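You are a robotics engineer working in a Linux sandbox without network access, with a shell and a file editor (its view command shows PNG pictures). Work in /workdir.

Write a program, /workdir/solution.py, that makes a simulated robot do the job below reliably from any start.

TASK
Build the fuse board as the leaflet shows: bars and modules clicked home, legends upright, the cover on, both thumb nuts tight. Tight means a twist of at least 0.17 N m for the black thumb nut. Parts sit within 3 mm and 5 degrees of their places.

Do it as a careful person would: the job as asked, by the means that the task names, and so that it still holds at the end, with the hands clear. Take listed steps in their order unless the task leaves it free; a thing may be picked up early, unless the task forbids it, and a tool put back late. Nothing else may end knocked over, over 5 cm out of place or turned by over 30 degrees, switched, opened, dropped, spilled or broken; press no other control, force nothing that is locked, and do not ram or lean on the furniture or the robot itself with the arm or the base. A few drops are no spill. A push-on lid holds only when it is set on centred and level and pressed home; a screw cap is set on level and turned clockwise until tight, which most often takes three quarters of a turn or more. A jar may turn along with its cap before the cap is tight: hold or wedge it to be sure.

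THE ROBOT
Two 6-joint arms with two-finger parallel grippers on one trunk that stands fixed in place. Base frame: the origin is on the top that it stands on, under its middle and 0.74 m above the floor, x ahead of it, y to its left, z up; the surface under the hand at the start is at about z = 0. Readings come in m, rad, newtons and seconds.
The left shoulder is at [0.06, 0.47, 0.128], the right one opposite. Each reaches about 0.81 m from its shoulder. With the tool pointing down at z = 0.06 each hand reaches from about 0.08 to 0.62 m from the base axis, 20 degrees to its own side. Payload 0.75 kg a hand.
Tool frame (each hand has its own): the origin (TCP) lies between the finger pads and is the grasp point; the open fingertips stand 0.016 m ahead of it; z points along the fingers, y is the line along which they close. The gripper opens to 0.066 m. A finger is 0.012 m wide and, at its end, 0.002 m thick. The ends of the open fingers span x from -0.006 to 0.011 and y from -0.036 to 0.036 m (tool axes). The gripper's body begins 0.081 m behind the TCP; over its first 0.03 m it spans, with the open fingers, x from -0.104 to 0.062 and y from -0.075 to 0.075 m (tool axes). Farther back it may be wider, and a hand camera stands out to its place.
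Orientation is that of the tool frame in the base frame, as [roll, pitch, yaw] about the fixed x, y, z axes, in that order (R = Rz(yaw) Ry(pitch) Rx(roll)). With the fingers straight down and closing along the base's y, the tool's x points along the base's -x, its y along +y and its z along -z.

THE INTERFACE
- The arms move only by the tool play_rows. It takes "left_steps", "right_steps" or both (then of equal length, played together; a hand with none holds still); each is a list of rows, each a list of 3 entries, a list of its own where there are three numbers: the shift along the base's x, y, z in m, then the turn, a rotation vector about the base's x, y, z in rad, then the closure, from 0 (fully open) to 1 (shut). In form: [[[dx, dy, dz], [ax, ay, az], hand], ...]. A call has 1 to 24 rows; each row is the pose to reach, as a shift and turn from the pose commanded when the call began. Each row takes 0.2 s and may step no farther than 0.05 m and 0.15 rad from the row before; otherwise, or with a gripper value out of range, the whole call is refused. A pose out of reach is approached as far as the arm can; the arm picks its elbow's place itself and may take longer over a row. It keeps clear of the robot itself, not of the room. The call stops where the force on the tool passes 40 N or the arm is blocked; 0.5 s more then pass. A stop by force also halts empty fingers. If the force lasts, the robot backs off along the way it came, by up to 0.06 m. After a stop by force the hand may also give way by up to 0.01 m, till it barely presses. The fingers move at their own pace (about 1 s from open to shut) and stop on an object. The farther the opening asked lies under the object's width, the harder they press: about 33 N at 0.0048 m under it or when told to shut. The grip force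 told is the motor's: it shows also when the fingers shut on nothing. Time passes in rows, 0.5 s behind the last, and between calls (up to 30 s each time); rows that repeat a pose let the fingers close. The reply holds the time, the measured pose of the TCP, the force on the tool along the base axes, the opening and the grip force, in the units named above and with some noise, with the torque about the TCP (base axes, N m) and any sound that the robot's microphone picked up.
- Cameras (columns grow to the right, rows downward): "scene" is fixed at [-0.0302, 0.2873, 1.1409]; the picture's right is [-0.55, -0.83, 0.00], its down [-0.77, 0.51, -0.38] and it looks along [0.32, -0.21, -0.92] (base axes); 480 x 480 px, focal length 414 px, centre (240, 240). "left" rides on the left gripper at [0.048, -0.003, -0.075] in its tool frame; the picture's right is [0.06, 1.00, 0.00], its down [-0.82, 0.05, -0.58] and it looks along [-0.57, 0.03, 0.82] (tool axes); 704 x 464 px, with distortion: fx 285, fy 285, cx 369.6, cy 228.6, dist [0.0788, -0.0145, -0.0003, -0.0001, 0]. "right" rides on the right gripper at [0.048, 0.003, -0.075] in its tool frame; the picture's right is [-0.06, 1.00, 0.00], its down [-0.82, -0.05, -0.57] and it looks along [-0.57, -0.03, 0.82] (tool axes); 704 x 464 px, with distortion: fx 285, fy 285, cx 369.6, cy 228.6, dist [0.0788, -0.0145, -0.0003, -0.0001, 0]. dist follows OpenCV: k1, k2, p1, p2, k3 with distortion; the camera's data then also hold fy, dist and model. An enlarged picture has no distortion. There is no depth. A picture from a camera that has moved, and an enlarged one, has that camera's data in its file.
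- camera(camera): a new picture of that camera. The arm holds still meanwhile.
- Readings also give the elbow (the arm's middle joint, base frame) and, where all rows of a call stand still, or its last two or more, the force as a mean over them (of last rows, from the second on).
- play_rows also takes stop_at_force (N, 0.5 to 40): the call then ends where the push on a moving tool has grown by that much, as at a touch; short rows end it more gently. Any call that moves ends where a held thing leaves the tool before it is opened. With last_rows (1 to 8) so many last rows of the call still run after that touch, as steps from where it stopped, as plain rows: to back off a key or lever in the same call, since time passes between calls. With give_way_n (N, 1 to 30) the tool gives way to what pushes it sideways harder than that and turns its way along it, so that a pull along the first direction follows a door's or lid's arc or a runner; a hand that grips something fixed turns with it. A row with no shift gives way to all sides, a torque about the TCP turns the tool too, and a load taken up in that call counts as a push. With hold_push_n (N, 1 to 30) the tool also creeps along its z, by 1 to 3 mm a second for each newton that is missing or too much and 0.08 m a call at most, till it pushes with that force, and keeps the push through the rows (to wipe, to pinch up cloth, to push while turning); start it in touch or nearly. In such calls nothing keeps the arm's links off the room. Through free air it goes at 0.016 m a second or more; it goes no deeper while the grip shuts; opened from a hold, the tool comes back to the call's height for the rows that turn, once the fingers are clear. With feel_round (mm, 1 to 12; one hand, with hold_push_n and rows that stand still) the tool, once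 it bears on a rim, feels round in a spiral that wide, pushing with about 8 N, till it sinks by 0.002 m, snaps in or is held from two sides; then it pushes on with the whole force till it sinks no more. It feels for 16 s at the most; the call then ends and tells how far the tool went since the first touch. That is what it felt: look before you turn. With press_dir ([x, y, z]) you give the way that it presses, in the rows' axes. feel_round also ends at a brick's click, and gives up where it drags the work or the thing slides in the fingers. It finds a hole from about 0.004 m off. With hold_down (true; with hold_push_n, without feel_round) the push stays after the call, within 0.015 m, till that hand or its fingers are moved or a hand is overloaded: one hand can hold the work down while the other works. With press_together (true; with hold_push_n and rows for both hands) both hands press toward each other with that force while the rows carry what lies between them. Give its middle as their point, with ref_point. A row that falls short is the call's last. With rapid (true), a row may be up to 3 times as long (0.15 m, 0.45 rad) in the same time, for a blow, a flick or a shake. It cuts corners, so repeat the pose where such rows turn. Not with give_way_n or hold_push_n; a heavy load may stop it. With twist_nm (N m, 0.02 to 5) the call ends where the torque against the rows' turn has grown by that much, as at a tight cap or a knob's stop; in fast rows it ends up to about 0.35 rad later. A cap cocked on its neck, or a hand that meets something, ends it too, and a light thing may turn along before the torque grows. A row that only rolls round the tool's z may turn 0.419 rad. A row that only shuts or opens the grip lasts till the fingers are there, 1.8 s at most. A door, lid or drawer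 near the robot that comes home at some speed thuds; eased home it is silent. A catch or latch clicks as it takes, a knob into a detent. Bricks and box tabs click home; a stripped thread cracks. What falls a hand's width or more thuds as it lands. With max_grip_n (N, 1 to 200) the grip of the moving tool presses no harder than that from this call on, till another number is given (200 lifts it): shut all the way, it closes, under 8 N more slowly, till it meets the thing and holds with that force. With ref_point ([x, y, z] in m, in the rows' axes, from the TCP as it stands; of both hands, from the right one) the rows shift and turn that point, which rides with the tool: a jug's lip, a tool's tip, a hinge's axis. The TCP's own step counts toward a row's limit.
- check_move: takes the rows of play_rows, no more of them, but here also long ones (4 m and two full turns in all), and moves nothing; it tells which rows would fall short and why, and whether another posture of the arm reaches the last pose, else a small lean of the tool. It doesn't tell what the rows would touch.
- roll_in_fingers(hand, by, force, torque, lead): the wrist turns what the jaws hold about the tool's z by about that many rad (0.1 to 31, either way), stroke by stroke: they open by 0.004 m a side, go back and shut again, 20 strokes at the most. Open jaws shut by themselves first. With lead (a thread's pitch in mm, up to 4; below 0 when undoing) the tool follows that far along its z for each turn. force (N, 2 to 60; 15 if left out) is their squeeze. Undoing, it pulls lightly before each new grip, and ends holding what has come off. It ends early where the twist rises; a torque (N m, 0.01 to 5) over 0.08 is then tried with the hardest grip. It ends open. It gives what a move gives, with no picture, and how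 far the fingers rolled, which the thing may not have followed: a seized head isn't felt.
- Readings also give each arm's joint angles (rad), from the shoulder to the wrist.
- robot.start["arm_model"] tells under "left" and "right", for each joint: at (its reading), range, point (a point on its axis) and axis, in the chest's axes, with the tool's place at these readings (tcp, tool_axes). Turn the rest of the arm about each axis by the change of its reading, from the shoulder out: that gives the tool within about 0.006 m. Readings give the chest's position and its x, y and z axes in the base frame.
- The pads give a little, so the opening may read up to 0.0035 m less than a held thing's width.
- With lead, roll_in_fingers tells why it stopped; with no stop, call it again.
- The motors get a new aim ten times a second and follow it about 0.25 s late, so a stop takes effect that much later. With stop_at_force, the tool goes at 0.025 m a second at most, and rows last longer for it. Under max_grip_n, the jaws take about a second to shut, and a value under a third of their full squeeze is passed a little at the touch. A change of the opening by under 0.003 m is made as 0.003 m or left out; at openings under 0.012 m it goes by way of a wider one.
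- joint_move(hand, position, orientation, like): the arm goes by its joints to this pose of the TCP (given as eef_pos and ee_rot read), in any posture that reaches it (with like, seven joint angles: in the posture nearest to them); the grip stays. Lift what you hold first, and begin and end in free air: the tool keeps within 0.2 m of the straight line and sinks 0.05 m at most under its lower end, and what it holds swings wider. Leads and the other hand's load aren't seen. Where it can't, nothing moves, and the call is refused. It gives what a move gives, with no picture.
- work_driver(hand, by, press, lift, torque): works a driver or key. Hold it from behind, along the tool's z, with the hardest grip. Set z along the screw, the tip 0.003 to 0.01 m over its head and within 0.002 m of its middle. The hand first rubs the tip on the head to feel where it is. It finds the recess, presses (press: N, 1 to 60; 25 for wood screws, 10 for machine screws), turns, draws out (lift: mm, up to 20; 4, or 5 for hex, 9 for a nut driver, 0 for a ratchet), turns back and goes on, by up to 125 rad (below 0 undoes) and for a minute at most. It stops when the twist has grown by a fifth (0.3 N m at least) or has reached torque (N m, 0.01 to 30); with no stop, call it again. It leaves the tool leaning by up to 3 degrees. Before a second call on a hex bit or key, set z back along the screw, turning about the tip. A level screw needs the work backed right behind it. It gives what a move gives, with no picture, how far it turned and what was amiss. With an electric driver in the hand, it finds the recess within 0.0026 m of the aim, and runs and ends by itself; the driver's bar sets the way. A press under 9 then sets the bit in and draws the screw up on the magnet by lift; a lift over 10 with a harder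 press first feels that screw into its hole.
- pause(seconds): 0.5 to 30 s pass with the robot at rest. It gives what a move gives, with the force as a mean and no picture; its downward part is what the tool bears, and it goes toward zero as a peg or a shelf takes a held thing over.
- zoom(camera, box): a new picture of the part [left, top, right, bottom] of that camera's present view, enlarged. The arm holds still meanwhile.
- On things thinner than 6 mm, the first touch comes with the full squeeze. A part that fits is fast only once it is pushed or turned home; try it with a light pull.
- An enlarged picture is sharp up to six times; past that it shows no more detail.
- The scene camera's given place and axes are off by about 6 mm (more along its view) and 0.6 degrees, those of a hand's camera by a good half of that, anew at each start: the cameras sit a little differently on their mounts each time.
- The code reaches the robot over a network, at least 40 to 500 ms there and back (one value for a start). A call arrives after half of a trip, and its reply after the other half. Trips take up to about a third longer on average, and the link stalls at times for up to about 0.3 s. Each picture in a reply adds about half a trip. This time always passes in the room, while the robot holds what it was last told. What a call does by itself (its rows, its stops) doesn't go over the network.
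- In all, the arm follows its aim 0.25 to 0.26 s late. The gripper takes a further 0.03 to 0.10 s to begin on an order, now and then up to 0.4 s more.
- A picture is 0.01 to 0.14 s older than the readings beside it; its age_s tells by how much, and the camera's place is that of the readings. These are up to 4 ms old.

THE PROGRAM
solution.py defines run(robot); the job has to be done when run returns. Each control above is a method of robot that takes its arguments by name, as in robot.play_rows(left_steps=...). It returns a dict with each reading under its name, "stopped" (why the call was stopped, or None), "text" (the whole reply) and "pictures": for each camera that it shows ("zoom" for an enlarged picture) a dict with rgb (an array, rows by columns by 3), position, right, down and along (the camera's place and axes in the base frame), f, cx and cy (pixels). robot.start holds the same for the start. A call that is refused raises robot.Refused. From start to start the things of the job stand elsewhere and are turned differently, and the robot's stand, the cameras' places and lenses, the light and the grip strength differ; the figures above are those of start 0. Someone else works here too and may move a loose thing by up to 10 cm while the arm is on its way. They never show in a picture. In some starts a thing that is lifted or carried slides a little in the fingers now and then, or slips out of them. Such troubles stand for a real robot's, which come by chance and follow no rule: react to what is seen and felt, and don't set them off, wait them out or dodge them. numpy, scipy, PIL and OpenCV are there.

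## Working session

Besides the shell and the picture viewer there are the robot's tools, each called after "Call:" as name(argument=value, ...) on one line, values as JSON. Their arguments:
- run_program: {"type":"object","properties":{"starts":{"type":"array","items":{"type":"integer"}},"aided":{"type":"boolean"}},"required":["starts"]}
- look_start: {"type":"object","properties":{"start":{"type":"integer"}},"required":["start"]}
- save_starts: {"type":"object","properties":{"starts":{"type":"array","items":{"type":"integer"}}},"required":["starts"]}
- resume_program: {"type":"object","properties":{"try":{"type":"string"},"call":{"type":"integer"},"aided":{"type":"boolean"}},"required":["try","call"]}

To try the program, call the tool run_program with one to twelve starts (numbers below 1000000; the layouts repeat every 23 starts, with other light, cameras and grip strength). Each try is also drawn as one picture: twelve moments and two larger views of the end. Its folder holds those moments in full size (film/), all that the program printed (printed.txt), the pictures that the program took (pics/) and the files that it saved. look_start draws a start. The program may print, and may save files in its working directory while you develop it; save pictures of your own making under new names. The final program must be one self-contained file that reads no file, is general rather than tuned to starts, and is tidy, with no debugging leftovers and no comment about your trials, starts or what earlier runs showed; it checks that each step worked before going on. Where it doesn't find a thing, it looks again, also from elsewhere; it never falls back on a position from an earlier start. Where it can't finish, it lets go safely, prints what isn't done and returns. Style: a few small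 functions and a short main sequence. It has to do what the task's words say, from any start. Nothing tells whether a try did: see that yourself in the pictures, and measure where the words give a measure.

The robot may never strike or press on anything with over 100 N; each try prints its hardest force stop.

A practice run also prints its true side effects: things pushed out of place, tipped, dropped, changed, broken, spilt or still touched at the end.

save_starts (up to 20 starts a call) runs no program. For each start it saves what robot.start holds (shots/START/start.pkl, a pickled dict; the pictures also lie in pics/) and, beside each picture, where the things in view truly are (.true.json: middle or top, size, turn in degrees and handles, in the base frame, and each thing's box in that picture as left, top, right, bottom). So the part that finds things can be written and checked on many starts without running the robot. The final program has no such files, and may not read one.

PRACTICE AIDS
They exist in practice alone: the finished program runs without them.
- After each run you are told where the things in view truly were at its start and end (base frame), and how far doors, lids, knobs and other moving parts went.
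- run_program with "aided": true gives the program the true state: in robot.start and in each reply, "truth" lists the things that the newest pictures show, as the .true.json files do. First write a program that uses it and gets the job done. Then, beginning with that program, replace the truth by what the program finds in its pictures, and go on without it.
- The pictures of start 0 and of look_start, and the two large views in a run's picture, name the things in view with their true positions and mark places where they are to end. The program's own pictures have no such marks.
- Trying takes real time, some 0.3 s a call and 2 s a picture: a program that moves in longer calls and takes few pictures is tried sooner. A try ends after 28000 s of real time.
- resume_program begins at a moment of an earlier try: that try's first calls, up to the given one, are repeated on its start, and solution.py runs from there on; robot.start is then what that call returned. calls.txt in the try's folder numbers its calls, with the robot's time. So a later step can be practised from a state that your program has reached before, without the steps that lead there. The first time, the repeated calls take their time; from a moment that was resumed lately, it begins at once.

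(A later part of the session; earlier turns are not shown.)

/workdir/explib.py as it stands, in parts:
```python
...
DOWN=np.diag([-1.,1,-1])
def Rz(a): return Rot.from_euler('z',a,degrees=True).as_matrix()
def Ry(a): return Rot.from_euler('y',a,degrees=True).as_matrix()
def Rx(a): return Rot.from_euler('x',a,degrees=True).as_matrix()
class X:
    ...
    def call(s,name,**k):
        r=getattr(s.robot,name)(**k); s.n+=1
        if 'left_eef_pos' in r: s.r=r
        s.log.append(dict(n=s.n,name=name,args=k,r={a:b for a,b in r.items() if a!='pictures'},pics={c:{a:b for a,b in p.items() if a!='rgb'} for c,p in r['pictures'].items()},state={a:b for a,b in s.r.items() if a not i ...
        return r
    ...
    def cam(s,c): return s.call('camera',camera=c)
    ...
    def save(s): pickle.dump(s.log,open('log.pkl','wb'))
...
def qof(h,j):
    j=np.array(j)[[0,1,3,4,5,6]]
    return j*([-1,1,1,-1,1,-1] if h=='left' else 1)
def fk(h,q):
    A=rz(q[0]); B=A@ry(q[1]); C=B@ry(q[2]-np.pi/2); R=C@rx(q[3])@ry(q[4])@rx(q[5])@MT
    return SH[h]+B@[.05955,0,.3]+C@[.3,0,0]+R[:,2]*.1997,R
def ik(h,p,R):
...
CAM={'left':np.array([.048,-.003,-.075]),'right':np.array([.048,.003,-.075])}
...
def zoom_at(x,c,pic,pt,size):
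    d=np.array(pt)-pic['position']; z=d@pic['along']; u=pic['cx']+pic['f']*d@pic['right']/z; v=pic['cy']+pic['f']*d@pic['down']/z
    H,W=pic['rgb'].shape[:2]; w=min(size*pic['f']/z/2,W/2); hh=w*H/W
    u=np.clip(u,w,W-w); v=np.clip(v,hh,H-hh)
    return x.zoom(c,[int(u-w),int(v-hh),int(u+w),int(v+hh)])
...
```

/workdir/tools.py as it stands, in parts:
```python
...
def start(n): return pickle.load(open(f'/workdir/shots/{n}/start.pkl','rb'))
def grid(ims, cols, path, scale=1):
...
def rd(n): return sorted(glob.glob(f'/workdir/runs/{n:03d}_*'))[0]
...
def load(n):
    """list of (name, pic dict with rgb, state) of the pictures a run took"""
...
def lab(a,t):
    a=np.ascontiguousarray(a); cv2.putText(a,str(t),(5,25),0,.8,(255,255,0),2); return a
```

View /workdir/v/a.png

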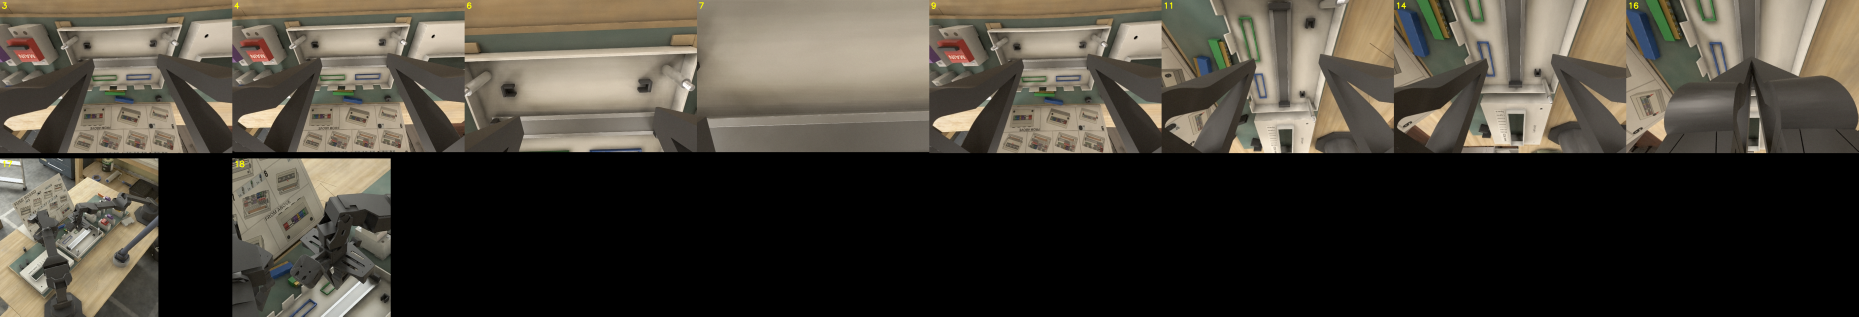

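```bash
cd /workdir; export OMP_NUM_THREADS=1; cat > t8.py <<'E'
from tools import *
grid([lab(start(n)['pictures']['scene']['rgb'].copy(),n) for n in (1,2,4,5,8,9,11,14,17,19,21,22)],4,'v/a.png',.95)
for n in range(23):
    s=start(n); p=s['pictures']['scene']; print(n,np.round(p['position'],2),round(p['f']),np.round(p['along'],2),np.round(s['left_eef_pos'],2),np.round(s['right_eef_pos'],2),s['chest position'] if 'chest position' in s else '')
print(start(0).keys())
E
python t8.py
```

```text
0 [-0.03  0.29  1.14] 414 [ 0.32 -0.21 -0.92] [0.34 0.07 0.22] [ 0.35 -0.27  0.22] [0.0001, -0.0, 0.1281]
1 [0.04 0.61 0.99] 529 [ 0.24 -0.47 -0.85] [0.34 0.07 0.22] [ 0.29 -0.2   0.29] [-0.0001, -0.0, 0.1279]
2 [-0.45  1.09  1.41] 659 [ 0.39 -0.59 -0.71] [0.35 0.04 0.22] [ 0.31 -0.28  0.31] [-0.0, -0.0001, 0.1281]
3 [-0.77  1.07  1.27] 659 [ 0.59 -0.53 -0.61] [0.35 0.06 0.22] [ 0.37 -0.2   0.22] [-0.0001, -0.0001, 0.1279]
4 [-0.14  0.65  0.85] 393 [ 0.43 -0.54 -0.72] [ 0.29 -0.    0.22] [ 0.31 -0.28  0.3 ] [0.0001, 0.0001, 0.1281]
5 [-0.32  0.96  1.53] 659 [ 0.32 -0.51 -0.8 ] [0.35 0.04 0.22] [ 0.28 -0.22  0.32] [-0.0001, 0.0001, 0.1281]
6 [-0.17  0.91  1.2 ] 590 [ 0.33 -0.54 -0.77] [0.34 0.08 0.22] [ 0.31 -0.17  0.25] [0.0, -0.0001, 0.1279]
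7 [-0.19  0.45  1.  ] 499 [ 0.44 -0.39 -0.81] [0.29 0.02 0.22] [ 0.31 -0.28  0.32] [0.0001, 0.0, 0.1279]
8 [-0.04  0.59  0.99] 449 [ 0.27 -0.5  -0.82] [0.4  0.47 0.26] [ 0.36 -0.4   0.27] [0.0, -0.0001, 0.1281]
9 [0.02 0.87 0.83] 526 [ 0.27 -0.7  -0.66] [0.39 0.62 0.21] [ 0.37 -0.3   0.22] [0.0, 0.0001, 0.128]
10 [-0.6   0.93  1.4 ] 659 [ 0.51 -0.49 -0.71] [0.29 0.01 0.22] [ 0.28 -0.21  0.3 ] [-0.0, -0.0001, 0.128]
11 [-0.54  1.43  1.06] 659 [ 0.44 -0.73 -0.52] [0.35 0.05 0.22] [ 0.31 -0.28  0.27] [0.0, -0.0, 0.1282]
12 [-0.49  0.98  1.48] 659 [ 0.43 -0.5  -0.75] [0.34 0.1  0.22] [ 0.3  -0.18  0.29] [-0.0001, -0.0002, 0.128]
13 [-0.28  0.74  1.16] 658 [ 0.41 -0.48 -0.78] [0.29 0.02 0.22] [ 0.32 -0.27  0.3 ] [-0.0001, 0.0001, 0.1281]
14 [-0.16  1.05  1.1 ] 629 [ 0.3  -0.65 -0.69] [0.35 0.07 0.22] [ 0.36 -0.21  0.22] [0.0001, 0.0, 0.128]
15 [-0.33  0.71  1.25] 626 [ 0.43 -0.43 -0.8 ] [0.29 0.02 0.22] [ 0.28 -0.22  0.32] [0.0, -0.0, 0.1278]
16 [-0.12  0.7   1.  ] 461 [ 0.35 -0.48 -0.8 ] [0.29 0.02 0.22] [ 0.38 -0.26  0.22] [0.0002, -0.0, 0.128]
17 [-0.06  0.57  0.9 ] 463 [ 0.29 -0.54 -0.79] [ 0.29 -0.01  0.22] [ 0.34 -0.39  0.25] [-0.0, 0.0002, 0.1281]
18 [-0.06  0.98  1.05] 651 [ 0.25 -0.66 -0.71] [0.34 0.09 0.26] [ 0.35 -0.22  0.22] [-0.0, -0.0, 0.128]
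19 [-0.3   0.69  1.15] 622 [ 0.43 -0.48 -0.76] [0.28 0.07 0.27] [ 0.34 -0.24  0.25] [-0.0001, 0.0, 0.1281]
20 [-0.05  0.34  1.2 ] 506 [ 0.32 -0.31 -0.9 ] [0.39 0.62 0.21] [ 0.33 -0.29  0.25] [-0.0001, 0.0001, 0.1278]
21 [0.04 0.8  0.84] 514 [ 0.28 -0.65 -0.71] [0.35 0.03 0.22] [ 0.37 -0.35  0.3 ] [0.0001, 0.0002, 0.1281]
22 [-0.18  0.67  1.28] 642 [ 0.35 -0.44 -0.83] [0.29 0.02 0.22] [ 0.37 -0.33  0.29] [-0.0001, -0.0, 0.128]
dict_keys(['stopped', 'text', 't', 'left_eef_pos', 'left_ee_rot', 'left_contact_force', 'left_ft_torque', 'left_grip_width', 'left_grasp_force', 'left_joint angles', 'left_elbow', 'right_eef_pos', 'right_ee_rot', 'right_contact_force', 'right_ft_torque', 'right_grip_width', 'right_grasp_force', 'right_joint angles', 'right_elbow', 'chest position', 'chest axes', 'pictures', 'arm_model'])
```

View /workdir/v/a.png

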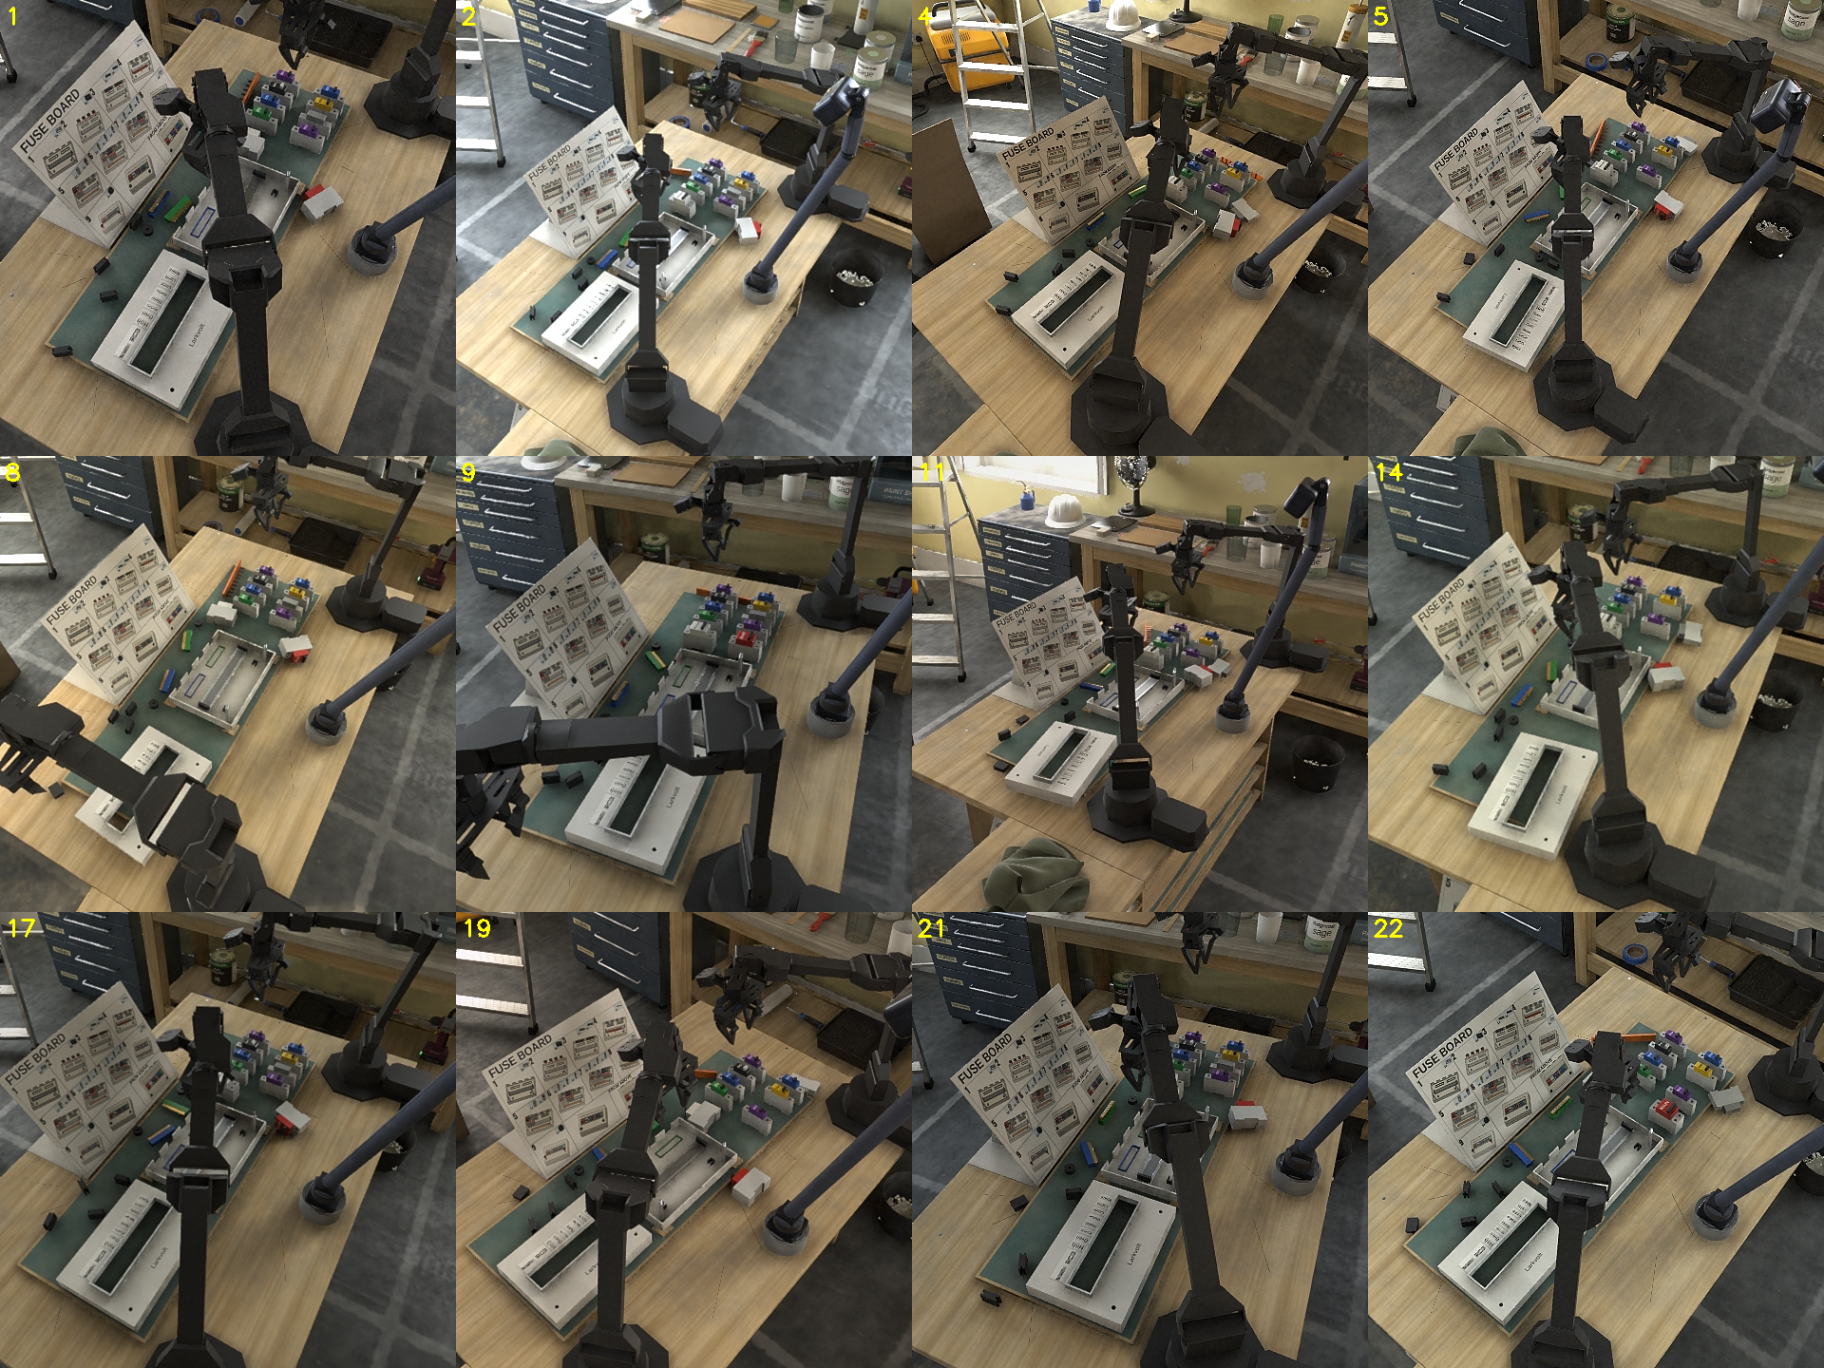

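```bash
cd /workdir; export OMP_NUM_THREADS=1; cat > exp.py <<'E'
class A:
    def __init__(s,x,h): s.x,s.h=x,h; s.q=None
    def home(s,p,R):
        s.x.call('joint_move',hand=s.h,position=list(p),orientation=list(Rot.from_matrix(R).as_euler('xyz'))); s.q=ik(s.h,np.array(p),R); s.note('home')
    def note(s,tag): s.x.log[-1]['qc']=s.q.copy(); s.x.log[-1]['tag']=tag; s.x.log[-1]['hand']=s.h; s.x.log[-1]['real']=time.time()
    def rows(s,Q,tag='',**k):
        while len(Q):
            a=fk(s.h,s.q); ch=Q[:24]; Q=Q[24:]
            r=s.x.call('play_rows',**{s.h+'_steps':[[list(fk(s.h,q)[0]-a[0]),list(Rot.from_matrix(fk(s.h,q)[1]@a[1].T).as_rotvec()),s.x.g[s.h]] for q in ch]},**k)
            s.q=np.array(ch[-1]); s.note(tag)
            if r['stopped']: print('stopped',r['text']); return
    def to(s,q1,tag='',tail=()):
        q0=s.q; T=np.linspace(0,1,101); P=[fk(s.h,q0+(q1-q0)*t) for t in T]; keep=[0]
        for i in range(1,101):
            a=P[keep[-1]]
            if i==100 or np.linalg.norm(P[i+1][0]-a[0])>.045 or Rot.from_matrix(P[i+1][1]@a[1].T).magnitude()>.14: keep.append(i)
        s.rows([q0+(q1-q0)*T[i] for i in keep[1:]]+[q1+d for d in tail],tag)
    def view(s,pt,yaw,tilt,dist,size=0,ang=15):
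        R=Rz(yaw)@Ry(-tilt)@DOWN
        ray=R@np.array([-np.sin(np.radians(ang)),0,np.cos(np.radians(ang))])
        p=np.array(pt)-ray*dist-R@CAM[s.h]; q=ik(s.h,p,R)
        if q is None or abs(q[5])>3 or q[4]>2.1: print('unreach',pt,yaw,tilt); return False
        s.to(q,'view'); r=s.x.cam(s.h)
        if size: zoom_at(s.x,s.h,r['pictures'][s.h],pt,size)
        return True
def run(robot):
    x=X(robot); t0=time.time(); rng=np.random.default_rng(0)
    try:
        L,R=A(x,'left'),A(x,'right')
        R.home([.3,-.35,.25],DOWN); L.home([.3,.15,.18],Rz(-45)@DOWN)
        q0=L.q.copy()
        for j in range(6):
            for d in (.03,.035,.03,.025,.02,.01,0,-.01,-.03,0):
                q=q0.copy(); q[j]+=d*(1 if j<3 else 2); L.rows([q],'step%d'%j)
                if j<5 and d in(.03,-.03): x.cam('left')
        for k in range(3): x.call('pause',seconds=3); L.note('pause')
        for k in range(12):
            q=q0+rng.normal(size=6)*.05
            amp=np.array([.02,.02,.02,.04,.04,.04])
            L.to(q,'dither%d'%(k%3),[[],[amp*a for a in(1,-.8,.64,-.5,.4,-.3,.2,-.1,0)],[amp*a for a in(1,1,-.7,-.7,.5,.5,-.35,-.35,.2,.2,-.1,-.1,0)]][k%3])
        print('friction',time.time()-t0,x.r['t'])
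        for k in range(14):
            L.view([.29+rng.uniform(-.03,.03),.1+rng.uniform(-.05,.05),.02],rng.uniform(-150,40),rng.uniform(-15,30),rng.uniform(.2,.3))
        for pt,yaw,tilt,d,sz in (([.305,.345,.04],0,25,.3,.36),([.305,.345,.04],-90,40,.3,.36),([.305,.345,.04],-150,20,.3,.36),([.26,.26,.04],-40,30,.22,.16),([.35,.43,.04],60,40,.22,.16),([.305,.345,.04],-90,-10,.3,.3),
                  ([.55,.1,.12],-30,75,.38,0),([.55,.05,.12],-60,60,.38,.5),([.44,.17,.015],-60,20,.22,.16),([.44,.17,.015],-20,35,.22,.16),([.4,.35,0],0,10,.4,0),([.4,.35,0],-45,15,.4,0)):
            L.view(pt,yaw,tilt,d,sz)
        L.to(ik('left',np.array([.3,.45,.25]),DOWN))
        for k in range(14):
            R.view([.29+rng.uniform(-.03,.03),-.03+rng.uniform(-.05,.05),.02],rng.uniform(-30,150),rng.uniform(-5,35),rng.uniform(.22,.3))
        for pt,yaw,tilt,d,sz in (([.55,0,.12],30,75,.38,0),([.55,0.05,.12],60,60,.38,.5),([.3,-.27,0],0,10,.4,0),([.3,-.27,0],45,15,.4,0)):
            R.view(pt,yaw,tilt,d,sz)
    finally:
        x.save(); print(time.time()-t0,x.r['t'])
E
cat explib.py exp.py > solution.py
```

```text
(no output)
```

Call:
run_program(starts=[13])

```text
start 13: the program crashed; ended at 70 s after 82 calls; force stops 0; side effects: none; picture: runs/008_start13/film.png
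truly, at the start (base frame, m): slide-in grommet middle [0.435, 0.395, 0.021], turned 147.0 degrees; slide-in grommet middle [0.432, 0.442, 0.021], turned -9.0 degrees; slide-in grommet middle [0.522, 0.34, 0.019], turned 149.0 degrees; slide-in grommet middle [0.448, 0.231, 0.021], turned 23.0 degrees; orange busbar middle [0.402, -0.413, 0.021], turned 174.0 degrees; fuse board cover middle [0.305, 0.345, 0.033], turned -90.0 degrees; blue neutral bar middle [0.485, 0.046, 0.016], turned 73.0 degrees; green earth bar middle [0.432, 0.013, 0.016], turned -95.0 degrees; red main switch middle [0.245, -0.155, 0.047], turned -90.0 degrees; white trip switch middle [0.37, -0.155, 0.047], turned -90.0 degrees; black breaker middle [0.37, -0.318, 0.047], turned -90.0 degrees; purple breaker middle [0.245, -0.22, 0.047], turned -90.0 degrees; purple breaker middle [0.37, -0.367, 0.047], turned -90.0 degrees; yellow breaker middle [0.245, -0.318, 0.047], turned -90.0 degrees; blue breaker middle [0.37, -0.269, 0.047], turned -90.0 degrees; blue breaker middle [0.245, -0.367, 0.047], turned -90.0 degrees
truly, at the end (base frame, m): slide-in grommet middle [0.435, 0.395, 0.021], turned 147.0 degrees; slide-in grommet middle [0.432, 0.442, 0.021], turned -9.0 degrees; slide-in grommet middle [0.522, 0.34, 0.019], turned 149.0 degrees; slide-in grommet middle [0.448, 0.231, 0.021], turned 23.0 degrees; orange busbar middle [0.402, -0.413, 0.021], turned 174.0 degrees; fuse board cover middle [0.305, 0.345, 0.033], turned -90.0 degrees; blue neutral bar middle [0.485, 0.046, 0.016], turned 73.0 degrees; green earth bar middle [0.432, 0.013, 0.016], turned -95.0 degrees; red main switch middle [0.245, -0.155, 0.047], turned -90.0 degrees; white trip switch middle [0.37, -0.155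, 0.047], turned -90.0 degrees; black breaker middle [0.37, -0.318, 0.047], turned -90.0 degrees; purple breaker middle [0.245, -0.22, 0.047], turned -90.0 degrees; purple breaker middle [0.37, -0.367, 0.047], turned -90.0 degrees; yellow breaker middle [0.245, -0.318, 0.047], turned -90.0 degrees; blue breaker middle [0.37, -0.269, 0.047], turned -90.0 degrees; blue breaker middle [0.245, -0.367, 0.047], turned -90.0 degrees
50.88726043701172 69.5
Traceback (most recent call last):
  File "solution.py", line 122, in run
    L.to(q,'dither%d'%(k%3),[[],[amp*a for a in(1,-.8,.64,-.5,.4,-.3,.2,-.1,0)],[amp*a for a in(1,1,-.7,-.7,.5,.5,-.35,-.35,.2,.2,-.1,-.1,0)]][k%3])
    ~~~~^^^^^^^^^^^^^^^^^^^^^^^^^^^^^^^^^^^^^^^^^^^^^^^^^^^^^^^^^^^^^^^^^^^^^^^^^^^^^^^^^^^^^^^^^^^^^^^^^^^^^^^^^^^^^^^^^^^^^^^^^^^^^^^^^^^^^^^^^^^^
  File "solution.py", line 99, in to
    s.rows([q0+(q1-q0)*T[i] for i in keep[1:]]+[q1+d for d in tail],tag)
    ~~~~~~^^^^^^^^^^^^^^^^^^^^^^^^^^^^^^^^^^^^^^^^^^^^^^^^^^^^^^^^^^^^^^
  File "solution.py", line 91, in rows
    r=s.x.call('play_rows',**{s.h+'_steps':[[list(fk(s.h,q)[0]-a[0]),list(Rot.from_matrix(fk(s.h,q)[1]@a[1].T).as_rotvec()),s.x.g[s.h]] for q in ch]},**k)
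  File "solution.py", line 11, in call
    r=getattr(s.robot,name)(**k); s.n+=1
Refused: row 3 steps farther than a row can; nothing moved
```

```bash
cd /workdir; export OMP_NUM_THREADS=1; cat > t11.py <<'E'
from tools import *; from explib import *
np.set_printoptions(linewidth=200,suppress=True,precision=1)
L=pickle.load(open(rd(8)+'/log.pkl','rb'))
def jac(h,q):
    p,R=fk(h,q); J=[]
    for j in range(6):
        d=q.copy(); d[j]+=1e-6; p2,R2=fk(h,d); J.append(np.r_[p2-p,Rot.from_matrix(R2@R.T).as_rotvec()]/1e-6)
    return np.array(J).T
t=None
for l in L:
    if 'qc' not in l: continue
    h=l['hand']; r=l['r']; q=qof(h,r[h+'_joint angles']); tau=jac(h,q).T@np.r_[r[h+'_contact_force'],r[h+'_ft_torque']]
    print(l['tag'],r['t'],'%.2f'%(l['real']-(t or l['real'])),'qc',(l['qc']*1000).round(), 'e',(l['qc']-q)*1000,'tau',np.round(tau*100).astype(int)); t=l['real']
print(L[1]['r']['text']); print(L[3]['r']['text'])
E
python t11.py
```

```text
home 1.3 0.00 qc [ 464. -298. 1811.    0. 1629.  464.] e [ -2.4 -14.   -2.3   0.   -1.   -0.4] tau [ -23   19 -109  -23  -66    1]
home 3.0 1.07 qc [-927.  145. 1548.    0. 1449. -142.] e [  2.7 -30.1   2.1  -2.   -7.4   5.1] tau [  14    8 -190    2 -131   -3]
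step0 3.9 0.50 qc [-897.  145. 1548.    0. 1449. -142.] e [  1.7 -24.1  -1.9  -3.   -5.4   1.1] tau [   6  -19 -197   -2 -129   -1]
step0 4.9 1.26 qc [-892.  145. 1548.    0. 1449. -142.] e [  2.7 -24.1  -3.9  -3.   -5.4  -0.9] tau [  0  22 -87   0 -80  -1]
step0 5.8 0.49 qc [-897.  145. 1548.    0. 1449. -142.] e [ -2.3 -24.1  -3.9  -3.   -5.4  -0.9] tau [  6   9 -86   1 -80  -1]
step0 6.8 1.30 qc [-902.  145. 1548.    0. 1449. -142.] e [ -1.3 -23.1  -3.9  -3.   -5.4  -0.9] tau [  48  -11 -142   22  -93    0]
step0 7.8 0.51 qc [-907.  145. 1548.    0. 1449. -142.] e [ -1.3 -23.1  -3.9  -3.   -5.4   1.1] tau [ -14    8 -102   -9  -88    1]
step0 8.6 0.50 qc [-917.  145. 1548.    0. 1449. -142.] e [ -4.3 -23.1  -3.9   2.   -5.4  -0.9] tau [  23  -22 -128   13  -77    1]
step0 9.5 0.52 qc [-927.  145. 1548.    0. 1449. -142.] e [ -4.3 -23.1  -3.9   2.   -5.4  -0.9] tau [  49  -19 -126   24  -78    2]
step0 10.3 0.48 qc [-937.  145. 1548.    0. 1449. -142.] e [ -3.3 -23.1  -3.9   2.   -5.4  -0.9] tau [-13  -4 -77 -10 -53  -2]
step0 11.3 0.53 qc [-957.  145. 1548.    0. 1449. -142.] e [ -2.3 -23.1  -3.9   0.   -5.4   1.1] tau [-30  29 -94 -15 -81   4]
step0 12.3 1.31 qc [-927.  145. 1548.    0. 1449. -142.] e [  1.7 -21.1  -4.9   0.   -5.4   1.1] tau [ -11  -52 -163  -11  -83   -2]
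step1 13.2 0.48 qc [-927.  175. 1548.    0. 1449. -142.] e [ 1.7  1.9 -8.9  0.  -1.4  1.1] tau [ -4 -50 -13  -3  25  -3]
step1 14.2 1.18 qc [-927.  180. 1548.    0. 1449. -142.] e [  1.7   4.9 -11.9   0.    3.6   1.1] tau [-17 -77 -60 -11  12  -4]
step1 15.1 0.50 qc [-927.  175. 1548.    0. 1449. -142.] e [  1.7  -3.1 -13.9   0.    1.6   1.1] tau [ 32  61 151  10  62  -1]
step1 16.1 1.26 qc [-927.  170. 1548.    0. 1449. -142.] e [  1.7  -8.1 -11.9   0.   -1.4   1.1] tau [13 17 51  0 26 -1]
step1 17.0 0.49 qc [-927.  165. 1548.    0. 1449. -142.] e [  1.7 -13.1 -11.9  -2.   -1.4   1.1] tau [17 59 83  4 31  0]
step1 17.8 0.62 qc [-927.  155. 1548.    0. 1449. -142.] e [  1.7 -23.1 -10.9  -2.   -3.4   1.1] tau [ 5 75 56 -4  0 -3]
step1 18.7 0.48 qc [-927.  145. 1548.    0. 1449. -142.] e [  1.7 -28.1 -10.9  -2.   -3.4   1.1] tau [ 19  99 -10   7 -58   1]
step1 19.5 0.47 qc [-927.  135. 1548.    0. 1449. -142.] e [  1.7 -26.1  -8.9   2.   -3.4  -0.9] tau [-20  55 -47  -1 -50   5]
step1 20.5 0.51 qc [-927.  115. 1548.    0. 1449. -142.] e [  1.7 -28.1  -8.9   0.   -5.4  -0.9] tau [  3  47 -59  -3 -70   0]
step1 21.5 1.42 qc [-927.  145. 1548.    0. 1449. -142.] e [ 1.7 -2.1 -8.9 -2.  -3.4 -0.9] tau [  3 -17  16   0  30   0]
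step2 22.4 0.48 qc [-927.  145. 1578.    0. 1449. -142.] e [ 1.7 -7.1  7.1 -2.  -3.4 -0.9] tau [ 27 -65 -77  19 -22   1]
step2 23.4 1.46 qc [-927.  145. 1583.    0. 1449. -142.] e [ 1.7 -7.1  3.1 -2.  -1.4 -0.9] tau [ 46 -69 -63  24  -8  -1]
step2 24.3 0.50 qc [-927.  145. 1578.    0. 1449. -142.] e [ 1.7 -9.1 -1.9 -2.  -3.4 -0.9] tau [ -2  21 111   1  55   1]
step2 25.4 1.37 qc [-927.  145. 1573.    0. 1449. -142.] e [  1.7 -10.1  -6.9  -2.   -3.4  -0.9] tau [ 6 44 79  0 35 -1]
step2 26.2 0.52 qc [-927.  145. 1568.    0. 1449. -142.] e [  1.7 -10.1 -11.9  -2.   -1.4  -0.9] tau [15  7 33  5 31  0]
step2 27.1 0.51 qc [-927.  145. 1558.    0. 1449. -142.] e [  1.7 -10.1 -12.9  -2.   -3.4  -0.9] tau [ -6  50 142  -5  68  -2]
step2 27.9 0.52 qc [-927.  145. 1548.    0. 1449. -142.] e [  1.7 -10.1 -17.9  -2.   -3.4  -0.9] tau [  2  72 109  -4  47   1]
step2 28.8 0.61 qc [-927.  145. 1538.    0. 1449. -142.] e [  1.7 -10.1 -16.9   2.   -3.4  -1.9] tau [ 17  66 149   9  68  -1]
step2 29.6 0.49 qc [-927.  145. 1518.    0. 1449. -142.] e [ -0.3 -10.1 -17.9   2.   -3.4  -1.9] tau [-24  47 111 -17  56  -3]
step2 30.7 1.31 qc [-927.  145. 1548.    0. 1449. -142.] e [ -0.3 -10.1  -6.9   2.   -1.4  -1.9] tau [ -11  -61 -164   -5  -86    2]
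step3 31.6 0.53 qc [-927.  145. 1548.   60. 1449. -142.] e [-0.3 -9.1 -8.9  6.  -1.4 -1.9] tau [ 23  -1 -56   9 -54  -1]
step3 32.6 1.38 qc [-927.  145. 1548.   70. 1449. -142.] e [-0.3 -9.1 -8.9  7.  -1.4 -1.9] tau [ 12 -37 -30   3 -10   2]
step3 33.5 0.58 qc [-927.  145. 1548.   60. 1449. -142.] e [ 1.7 -9.1 -8.9 -3.  -3.4 -0.9] tau [ 39 -15 -16  24 -12   3]
step3 34.6 1.47 qc [-927.  145. 1548.   50. 1449. -142.] e [ 1.7 -9.1 -8.9 -2.  -3.4 -0.9] tau [-9 30 39  3 13  3]
step3 35.5 0.55 qc [-927.  145. 1548.   40. 1449. -142.] e [ 1.7 -9.1 -8.9 -4.  -3.4 -0.9] tau [ 21  -9 -41  18 -17   3]
step3 36.3 0.54 qc [-927.  145. 1548.   20. 1449. -142.] e [ 1.7 -9.1 -8.9 -4.  -1.4 -0.9] tau [ 15 -16  -1  13  12   0]
step3 37.2 0.53 qc [-927.  145. 1548.    0. 1449. -142.] e [ 1.7 -9.1 -8.9 -7.  -3.4 -0.9] tau [15 45 99 12 44  3]
step3 38.0 0.55 qc [-927.  145. 1548.  -20. 1449. -142.] e [  2.7 -10.1  -8.9  -6.   -3.4  -0.9] tau [45 14 40 25 23  0]
step3 38.9 0.55 qc [-927.  145. 1548.  -60. 1449. -142.] e [  2.7 -10.1  -6.9  -4.   -1.4   1.1] tau [-6 23 97  6 67  0]
step3 40.0 1.38 qc [-927.  145. 1548.    0. 1449. -142.] e [  1.7 -10.1  -6.9   3.   -1.4  -1.9] tau [ 3 -2 81 -4 60 -3]
step4 40.8 0.50 qc [-927.  145. 1548.    0. 1509. -142.] e [  1.7 -10.1  -6.9   2.    7.6  -1.9] tau [-19  -2  47  -8  25  -3]
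step4 41.9 1.27 qc [-927.  145. 1548.    0. 1519. -142.] e [  1.7 -10.1  -6.9   2.    5.6  -1.9] tau [18 46 87  8 24 -2]
step4 42.7 0.47 qc [-927.  145. 1548.    0. 1509. -142.] e [  1.7 -10.1  -6.9   2.   -6.4  -1.9] tau [ 19  28 146   7  85  -1]
step4 43.8 1.23 qc [-927.  145. 1548.    0. 1499. -142.] e [  1.7 -10.1  -6.9   2.  -12.4  -1.9] tau [  9  -6 109  -6  92  -3]
step4 44.6 0.46 qc [-927.  145. 1548.    0. 1489. -142.] e [  1.7 -10.1  -4.9   2.   -8.4  -1.9] tau [-17  -4  89 -16  79  -1]
step4 45.5 0.59 qc [-927.  145. 1548.    0. 1469. -142.] e [  1.7 -10.1  -4.9   0.   -8.4  -1.9] tau [-12   1  47 -10  46  -2]
step4 46.3 0.47 qc [-927.  145. 1548.    0. 1449. -142.] e [  1.7 -10.1  -4.9  -2.   -3.4  -1.9] tau [  9 -13 -58   0 -23  -1]
step4 47.2 0.49 qc [-927.  145. 1548.    0. 1429. -142.] e [  1.7 -10.1  -4.9  -2.   -9.4  -1.9] tau [ 35 -13 -37  14  -6   0]
step4 48.1 0.49 qc [-927.  145. 1548.    0. 1389. -142.] e [ -0.3 -10.1  -4.9   2.   -6.4  -3.9] tau [ -26  -34 -105   -6  -48    0]
step4 49.1 1.28 qc [-927.  145. 1548.    0. 1449. -142.] e [ -2.3 -10.1  -6.9   2.    6.6  -3.9] tau [  2 -14 -10   3 -10  -3]
step5 50.0 0.48 qc [-927.  145. 1548.    0. 1449.  -82.] e [ -2.3 -10.1  -6.9   2.   -0.4   4.1] tau [-22 -21 -72 -20 -30  -3]
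step5 50.8 0.59 qc [-927.  145. 1548.    0. 1449.  -72.] e [ -2.3 -10.1  -6.9   2.   -0.4   0.1] tau [-15  -5 -27 -13 -12  -3]
step5 51.7 0.46 qc [-927.  145. 1548.    0. 1449.  -82.] e [ -2.3 -10.1  -6.9   2.   -0.4  -4.9] tau [-11 -33 -19  -8  10  -1]
step5 52.6 0.47 qc [-927.  145. 1548.    0. 1449.  -92.] e [ -2.3 -10.1  -6.9   2.   -0.4  -7.9] tau [-34 -35 -81 -20 -37   3]
step5 53.4 0.46 qc [-927.  145. 1548.    0. 1449. -102.] e [ -2.3 -10.1  -6.9   2.   -0.4  -2.9] tau [ 46 -15 -51  22 -21   3]
step5 54.3 0.47 qc [-927.  145. 1548.    0. 1449. -122.] e [ -2.3 -10.1  -6.9   2.   -0.4  -8.9] tau [ 6  1 -9  3 -1  2]
step5 55.1 0.47 qc [-927.  145. 1548.    0. 1449. -142.] e [ -2.3 -10.1  -6.9   2.    1.6  -0.9] tau [-26 -22 -43 -15 -15   0]
step5 56.0 0.59 qc [-927.  145. 1548.    0. 1449. -162.] e [ -2.3 -10.1  -6.9   2.    1.6  -4.9] tau [-17 -11  -3  -8  -1   4]
step5 56.8 0.46 qc [-927.  145. 1548.    0. 1449. -202.] e [ -2.3 -10.1  -6.9   2.   -0.4  -4.9] tau [  8  28   3   3 -21   1]
step5 57.7 0.47 qc [-927.  145. 1548.    0. 1449. -142.] e [ -2.3 -10.1  -6.9   2.   -0.4   5.1] tau [  3   2 -28  -4 -17  -2]
pause 61.3 1.75 qc [-927.  145. 1548.    0. 1449. -142.] e [ -2.3 -10.1  -8.9   2.    1.6   5.1] tau [-17 -22 -32  -6  -9   3]
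pause 65.0 1.93 qc [-927.  145. 1548.    0. 1449. -142.] e [ -2.3 -10.1  -8.9   2.    1.6   5.1] tau [29 26  9 13 -4 -1]
pause 68.6 1.75 qc [-927.  145. 1548.    0. 1449. -142.] e [ -2.3 -10.1  -8.9   2.    1.6   5.1] tau [ -5 -17 -29  -7  -9   0]
dither0 69.5 0.61 qc [-921.  138. 1580.    5. 1422. -124.] e [  4.  -16.7  -0.9  -1.8  -4.2   3.2] tau [   2  -26 -112   -3  -53   -3]
t: 3.0
left_eef_pos: [0.2996, 0.1489, 0.1687]
left_ee_rot: [3.135, -0.033, 2.358]
left_contact_force: [4.6, -5.7, 0.9]
left_ft_torque: [0.1, 0.11, 0.03]
left_grip_width: 0.066
left_grasp_force: 0.0
left_joint angles: [0.93, 0.175, 0.0, 1.546, -0.002, 1.456, 0.147]
left_elbow: [0.1262, 0.3809, 0.4129]
right_eef_pos: [0.3002, -0.3493, 0.2447]
right_ee_rot: [-3.135, -0.016, -3.14]
right_contact_force: [3.0, 2.4, 1.0]
right_ft_torque: [-0.13, 0.1, -0.03]
right_grip_width: 0.066
right_grasp_force: 0.1
right_joint angles: [0.466, -0.286, 0.0, 1.817, 0.0, 1.628, 0.463]
right_elbow: [0.0359, -0.4821, 0.433]
chest position: [-0.0001, 0.0001, 0.1281]
chest axes: [[1.0, 0.0, 0.0], [0.0, 1.0, 0.0], [0.0, 0.0, 1.0]]
taken
```

```bash
cd /workdir; export OMP_NUM_THREADS=1; python - <<'E'
s=open('exp.py').read()
a=s.index("        q0=L.q.copy()"); b=s.index("        for k in range(14):\n            L.view")
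s=s[:a]+s[b:]
s=s.replace("    finally:","""        # press tests
        def show(a,t):
            r=x.r; h=a.h; print(t,r['t'],r['stopped'],np.round((np.array(r[h+'_eef_pos'])-fk(h,a.q)[0])*1000,1),r[h+'_eef_pos'],r[h+'_contact_force'],r[h+'_ft_torque'],np.round((a.q-qof(h,r[h+'_joint angles']))*1000))
        R.to(ik('right',np.array([.3,-.3,.25]),DOWN))
        x.g['left']=1
        P=np.array([.305,.045,.04]); L.to(ik('left',P+[0,0,.2],Rz(-50)@DOWN)); L.to(ik('left',P+[0,0,.015],Rz(-50)@DOWN)); show(L,'hover')
        for dz in (5,0,-5,-10,-15,-20,-25,-30,-35):
            q=ik('left',P+[0,0,dz/1000],Rz(-50)@DOWN); L.rows([q,q],'press'); show(L,dz); x.cam('left')
        L.home(P+[0,0,.03],Rz(-50)@DOWN); show(L,'home')
        r=x.call('play_rows',left_steps=[[[0,0,-.01*i],[0,0,0],1] for i in range(1,7)],stop_at_force=10); show(L,'stop10'); print(r['text'][:400])
        r=x.call('play_rows',left_steps=[[[0,0,0],[0,0,0],1]]*5,hold_push_n=25); show(L,'hold25'); print(r['text'][:400])
        r=x.call('play_rows',left_steps=[[[0,0,0],[0,0,0],1]]*2); show(L,'still')
        r=x.call('play_rows',left_steps=[[[0,0,.04],[0,0,0],1]]*2); show(L,'up40')
        L.home(P+[0,0,.15],Rz(-50)@DOWN)
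        # hands together
        L.to(ik('left',np.array([.3,.05,.2]),Rx(-45)@Rz(-90)@DOWN)); show(L,'L'); x.g['left']=.7
        for d in (.1,.06,.04,.02,.0):
            R.to(ik('right',np.array([.33,.05-d*.7,.2+d*.7]),Rx(45)@Rz(0)@DOWN)); show(R,d); print(x.r['text'][-200:]); x.cam('right')
        x.cam('left'); x.cam('scene')
    finally:""")
open('exp.py','w').write(s)
E
cat explib.py exp.py > solution.py; python -c "
from explib import *
print(ik('left',np.array([.3,.05,.2]),Rx(-45)@Rz(-90)@DOWN),(Rx(-45)@Rz(-90)@DOWN).round(2))
print(ik('right',np.array([.33,.05,.2]),Rx(45)@Rz(0)@DOWN),(Rx(45)@Rz(0)@DOWN).round(2))"
```

```text
[-0.86003081  0.0664482   1.78180997 -0.7131857   0.78260152  1.09703164] [[-0.    1.    0.  ]
 [ 0.71  0.   -0.71]
 [-0.71 -0.   -0.71]]
[0.95153493 0.38618573 1.32596939 0.58554767 0.83701565 0.68601318] [[-1.    0.    0.  ]
 [ 0.    0.71  0.71]
 [ 0.    0.71 -0.71]]
```

```bash
cd /workdir; export OMP_NUM_THREADS=1; python - <<'E'
s=open('exp.py').read()
s=s.replace("L.to(ik('left',np.array([.3,.05,.2]),Rx(-45)@Rz(-90)@DOWN)); show(L,'L'); x.g['left']=.7","x.g['left']=.65; L.to(ik('left',np.array([.3,.05,.2]),Rx(-45)@DOWN)); show(L,'L'); x.g['right']=.5")
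s=s.replace("np.array([.33,.05-d*.7,.2+d*.7])","np.array([.34,.05-d*.7,.2+d*.7])")
open('exp.py','w').write(s)
E
cat explib.py exp.py > solution.py
```

```text
(no output)
```

Call:
run_program(starts=[13])

```text
start 13: the program ran to its end; ended at 189 s after 143 calls; force stops 2, the hardest at 47 N; side effects: none; picture: runs/009_start13/film.png
truly, at the start (base frame, m): slide-in grommet middle [0.435, 0.395, 0.021], turned 147.0 degrees; slide-in grommet middle [0.432, 0.442, 0.021], turned -9.0 degrees; slide-in grommet middle [0.522, 0.34, 0.019], turned 149.0 degrees; slide-in grommet middle [0.448, 0.231, 0.021], turned 23.0 degrees; orange busbar middle [0.402, -0.413, 0.021], turned 174.0 degrees; fuse board cover middle [0.305, 0.345, 0.033], turned -90.0 degrees; blue neutral bar middle [0.485, 0.046, 0.016], turned 73.0 degrees; green earth bar middle [0.432, 0.013, 0.016], turned -95.0 degrees; red main switch middle [0.245, -0.155, 0.047], turned -90.0 degrees; white trip switch middle [0.37, -0.155, 0.047], turned -90.0 degrees; black breaker middle [0.37, -0.318, 0.047], turned -90.0 degrees; purple breaker middle [0.245, -0.22, 0.047], turned -90.0 degrees; purple breaker middle [0.37, -0.367, 0.047], turned -90.0 degrees; yellow breaker middle [0.245, -0.318, 0.047], turned -90.0 degrees; blue breaker middle [0.37, -0.269, 0.047], turned -90.0 degrees; blue breaker middle [0.245, -0.367, 0.047], turned -90.0 degrees
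truly, at the end (base frame, m): slide-in grommet middle [0.435, 0.395, 0.021], turned 147.0 degrees; slide-in grommet middle [0.432, 0.442, 0.021], turned -9.0 degrees; slide-in grommet middle [0.523, 0.339, 0.019], turned 149.0 degrees; slide-in grommet middle [0.448, 0.231, 0.021], turned 23.0 degrees; orange busbar middle [0.402, -0.413, 0.021], turned 174.0 degrees; fuse board cover middle [0.297, 0.34, 0.033], turned -89.0 degrees; blue neutral bar middle [0.485, 0.046, 0.016], turned 73.0 degrees; green earth bar middle [0.432, 0.013, 0.016], turned -95.0 degrees; red main switch middle [0.239, -0.151, 0.047], turned -92.0 degrees; white trip switch middle [0.349, -0.15, 0.047], turned -101.0 degrees; black breaker middle [0.37, -0.355, 0.037], turned -91.0 degrees; purple breaker middle [0.23, -0.214, 0.047], turned -86.0 degrees; purple breaker middle [0.369, -0.39, 0.039], turned -96.0 degrees; yellow breaker middle [0.245, -0.318, 0.047], turned -90.0 degrees; blue breaker middle [0.373, -0.286, 0.018], turned 16.0 degrees; blue breaker middle [0.245, -0.367, 0.047], turned -90.0 degrees
left_eef_pos: [0.3047, 0.0436, 0.0419]
left_ee_rot: [-3.138, 0.018, 2.267]
left_contact_force: [-5.7, 9.1, 28.8]
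left_mean force: [-2.58, 4.04, 16.82]
left_ft_torque: [0.55, 0.38, -0.03]
left_grip_width: 0.0003
left_grasp_force: 0.5
left_joint angles: [1.051, 0.557, 0.0, 1.389, 0.0, 1.18, 0.175]
left_elbow: [0.1641, 0.2891, 0.3511]
right_eef_pos: [0.2941, -0.3232, 0.2135]
right_ee_rot: [2
still 176.7 None [ -0.3  -1.5 -28.1] [0.3047, 0.0435, 0.0419] [-5.3, 9.6, 28.9] [0.51, 0.37, 0.0] [  3. -26. -56.   0.  97.  -0.]
up40 177.7 None [ -1.4   1.3 -19.1] [0.3036, 0.0463, 0.0509] [-0.5, 3.1, -2.2] [-0.15, -0.05, 0.0] [  1. -31. -14.  -2.  22.  -0.]
L 181.6 None [  0.4  -2.2 -14.1] [0.3004, 0.0478, 0.1859] [4.8, -4.9, 0.6] [0.08, 0.03, -0.14] [  2. -33.   5.  -4.  -6.  -5.]
0.1 183.6 None [ -6.8 -28.2 -37.9] [0.3332, -0.0482, 0.2321] [-6.1, -4.3, -1.8] [-0.11, 0.02, 0.1] [ 136. -465.  561. -299. -862.  470.]
oints allow a turn about the tool's z of: [2.793, -3.142]
chest position: [-0.0001, 0.0001, 0.1281]
chest axes: [[1.0, 0.0, 0.0], [0.0, 1.0, 0.0], [0.0, 0.0, 1.0]]
stops so far: 2, the hardest at 47 N
0.06 184.7 None [ -8.4 -26.3 -39.5] [0.3316, -0.0183, 0.2025] [-7.1, -6.0, -1.4] [-0.03, 0.07, 0.12] [ 135. -485.  620. -301. -893.  465.]
oints allow a turn about the tool's z of: [2.793, -3.142]
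chest position: [-0.0001, 0.0001, 0.1281]
chest axes: [[1.0, 0.0, 0.0], [0.0, 1.0, 0.0], [0.0, 0.0, 1.0]]
stops so far: 2, the hardest at 47 N
0.04 185.7 None [ -6.3 -26.6 -40.2] [0.3337, -0.0046, 0.1878] [-7.0, -7.7, -0.7] [-0.08, 0.07, 0.15] [ 140. -506.  672. -301. -915.  452.]
oints allow a turn about the tool's z of: [2.793, -3.142]
chest position: [-0.0001, 0.0001, 0.1281]
chest axes: [[1.0, 0.0, 0.0], [0.0, 1.0, 0.0], [0.0, 0.0, 1.0]]
stops so far: 2, the hardest at 47 N
0.02 186.8 None [ -6.8 -26.2 -41. ] [0.3332, 0.0098, 0.173] [-6.4, -7.2, -1.4] [-0.13, 0.02, 0.16] [ 139. -526.  725. -301. -935.  435.]
oints allow a turn about the tool's z of: [2.793, -3.316]
chest position: [-0.0001, 0.0001, 0.1281]
chest axes: [[1.0, 0.0, 0.0], [0.0, 1.0, 0.0], [0.0, 0.0, 1.0]]
stops so far: 2, the hardest at 47 N
0.0 187.9 None [ -4.8 -24.4 -40.9] [0.3352, 0.0256, 0.1591] [-7.0, -6.7, -1.5] [0.05, -0.12, -0.15] [ 140. -572.  832. -311. -965.  397.]
oints allow a turn about the tool's z of: [2.793, -3.316]
chest position: [-0.0001, 0.0001, 0.1281]
chest axes: [[1.0, 0.0, 0.0], [0.0, 1.0, 0.0], [0.0, 0.0, 1.0]]
stops so far: 2, the hardest at 47 N
161.21706223487854 187.9
```

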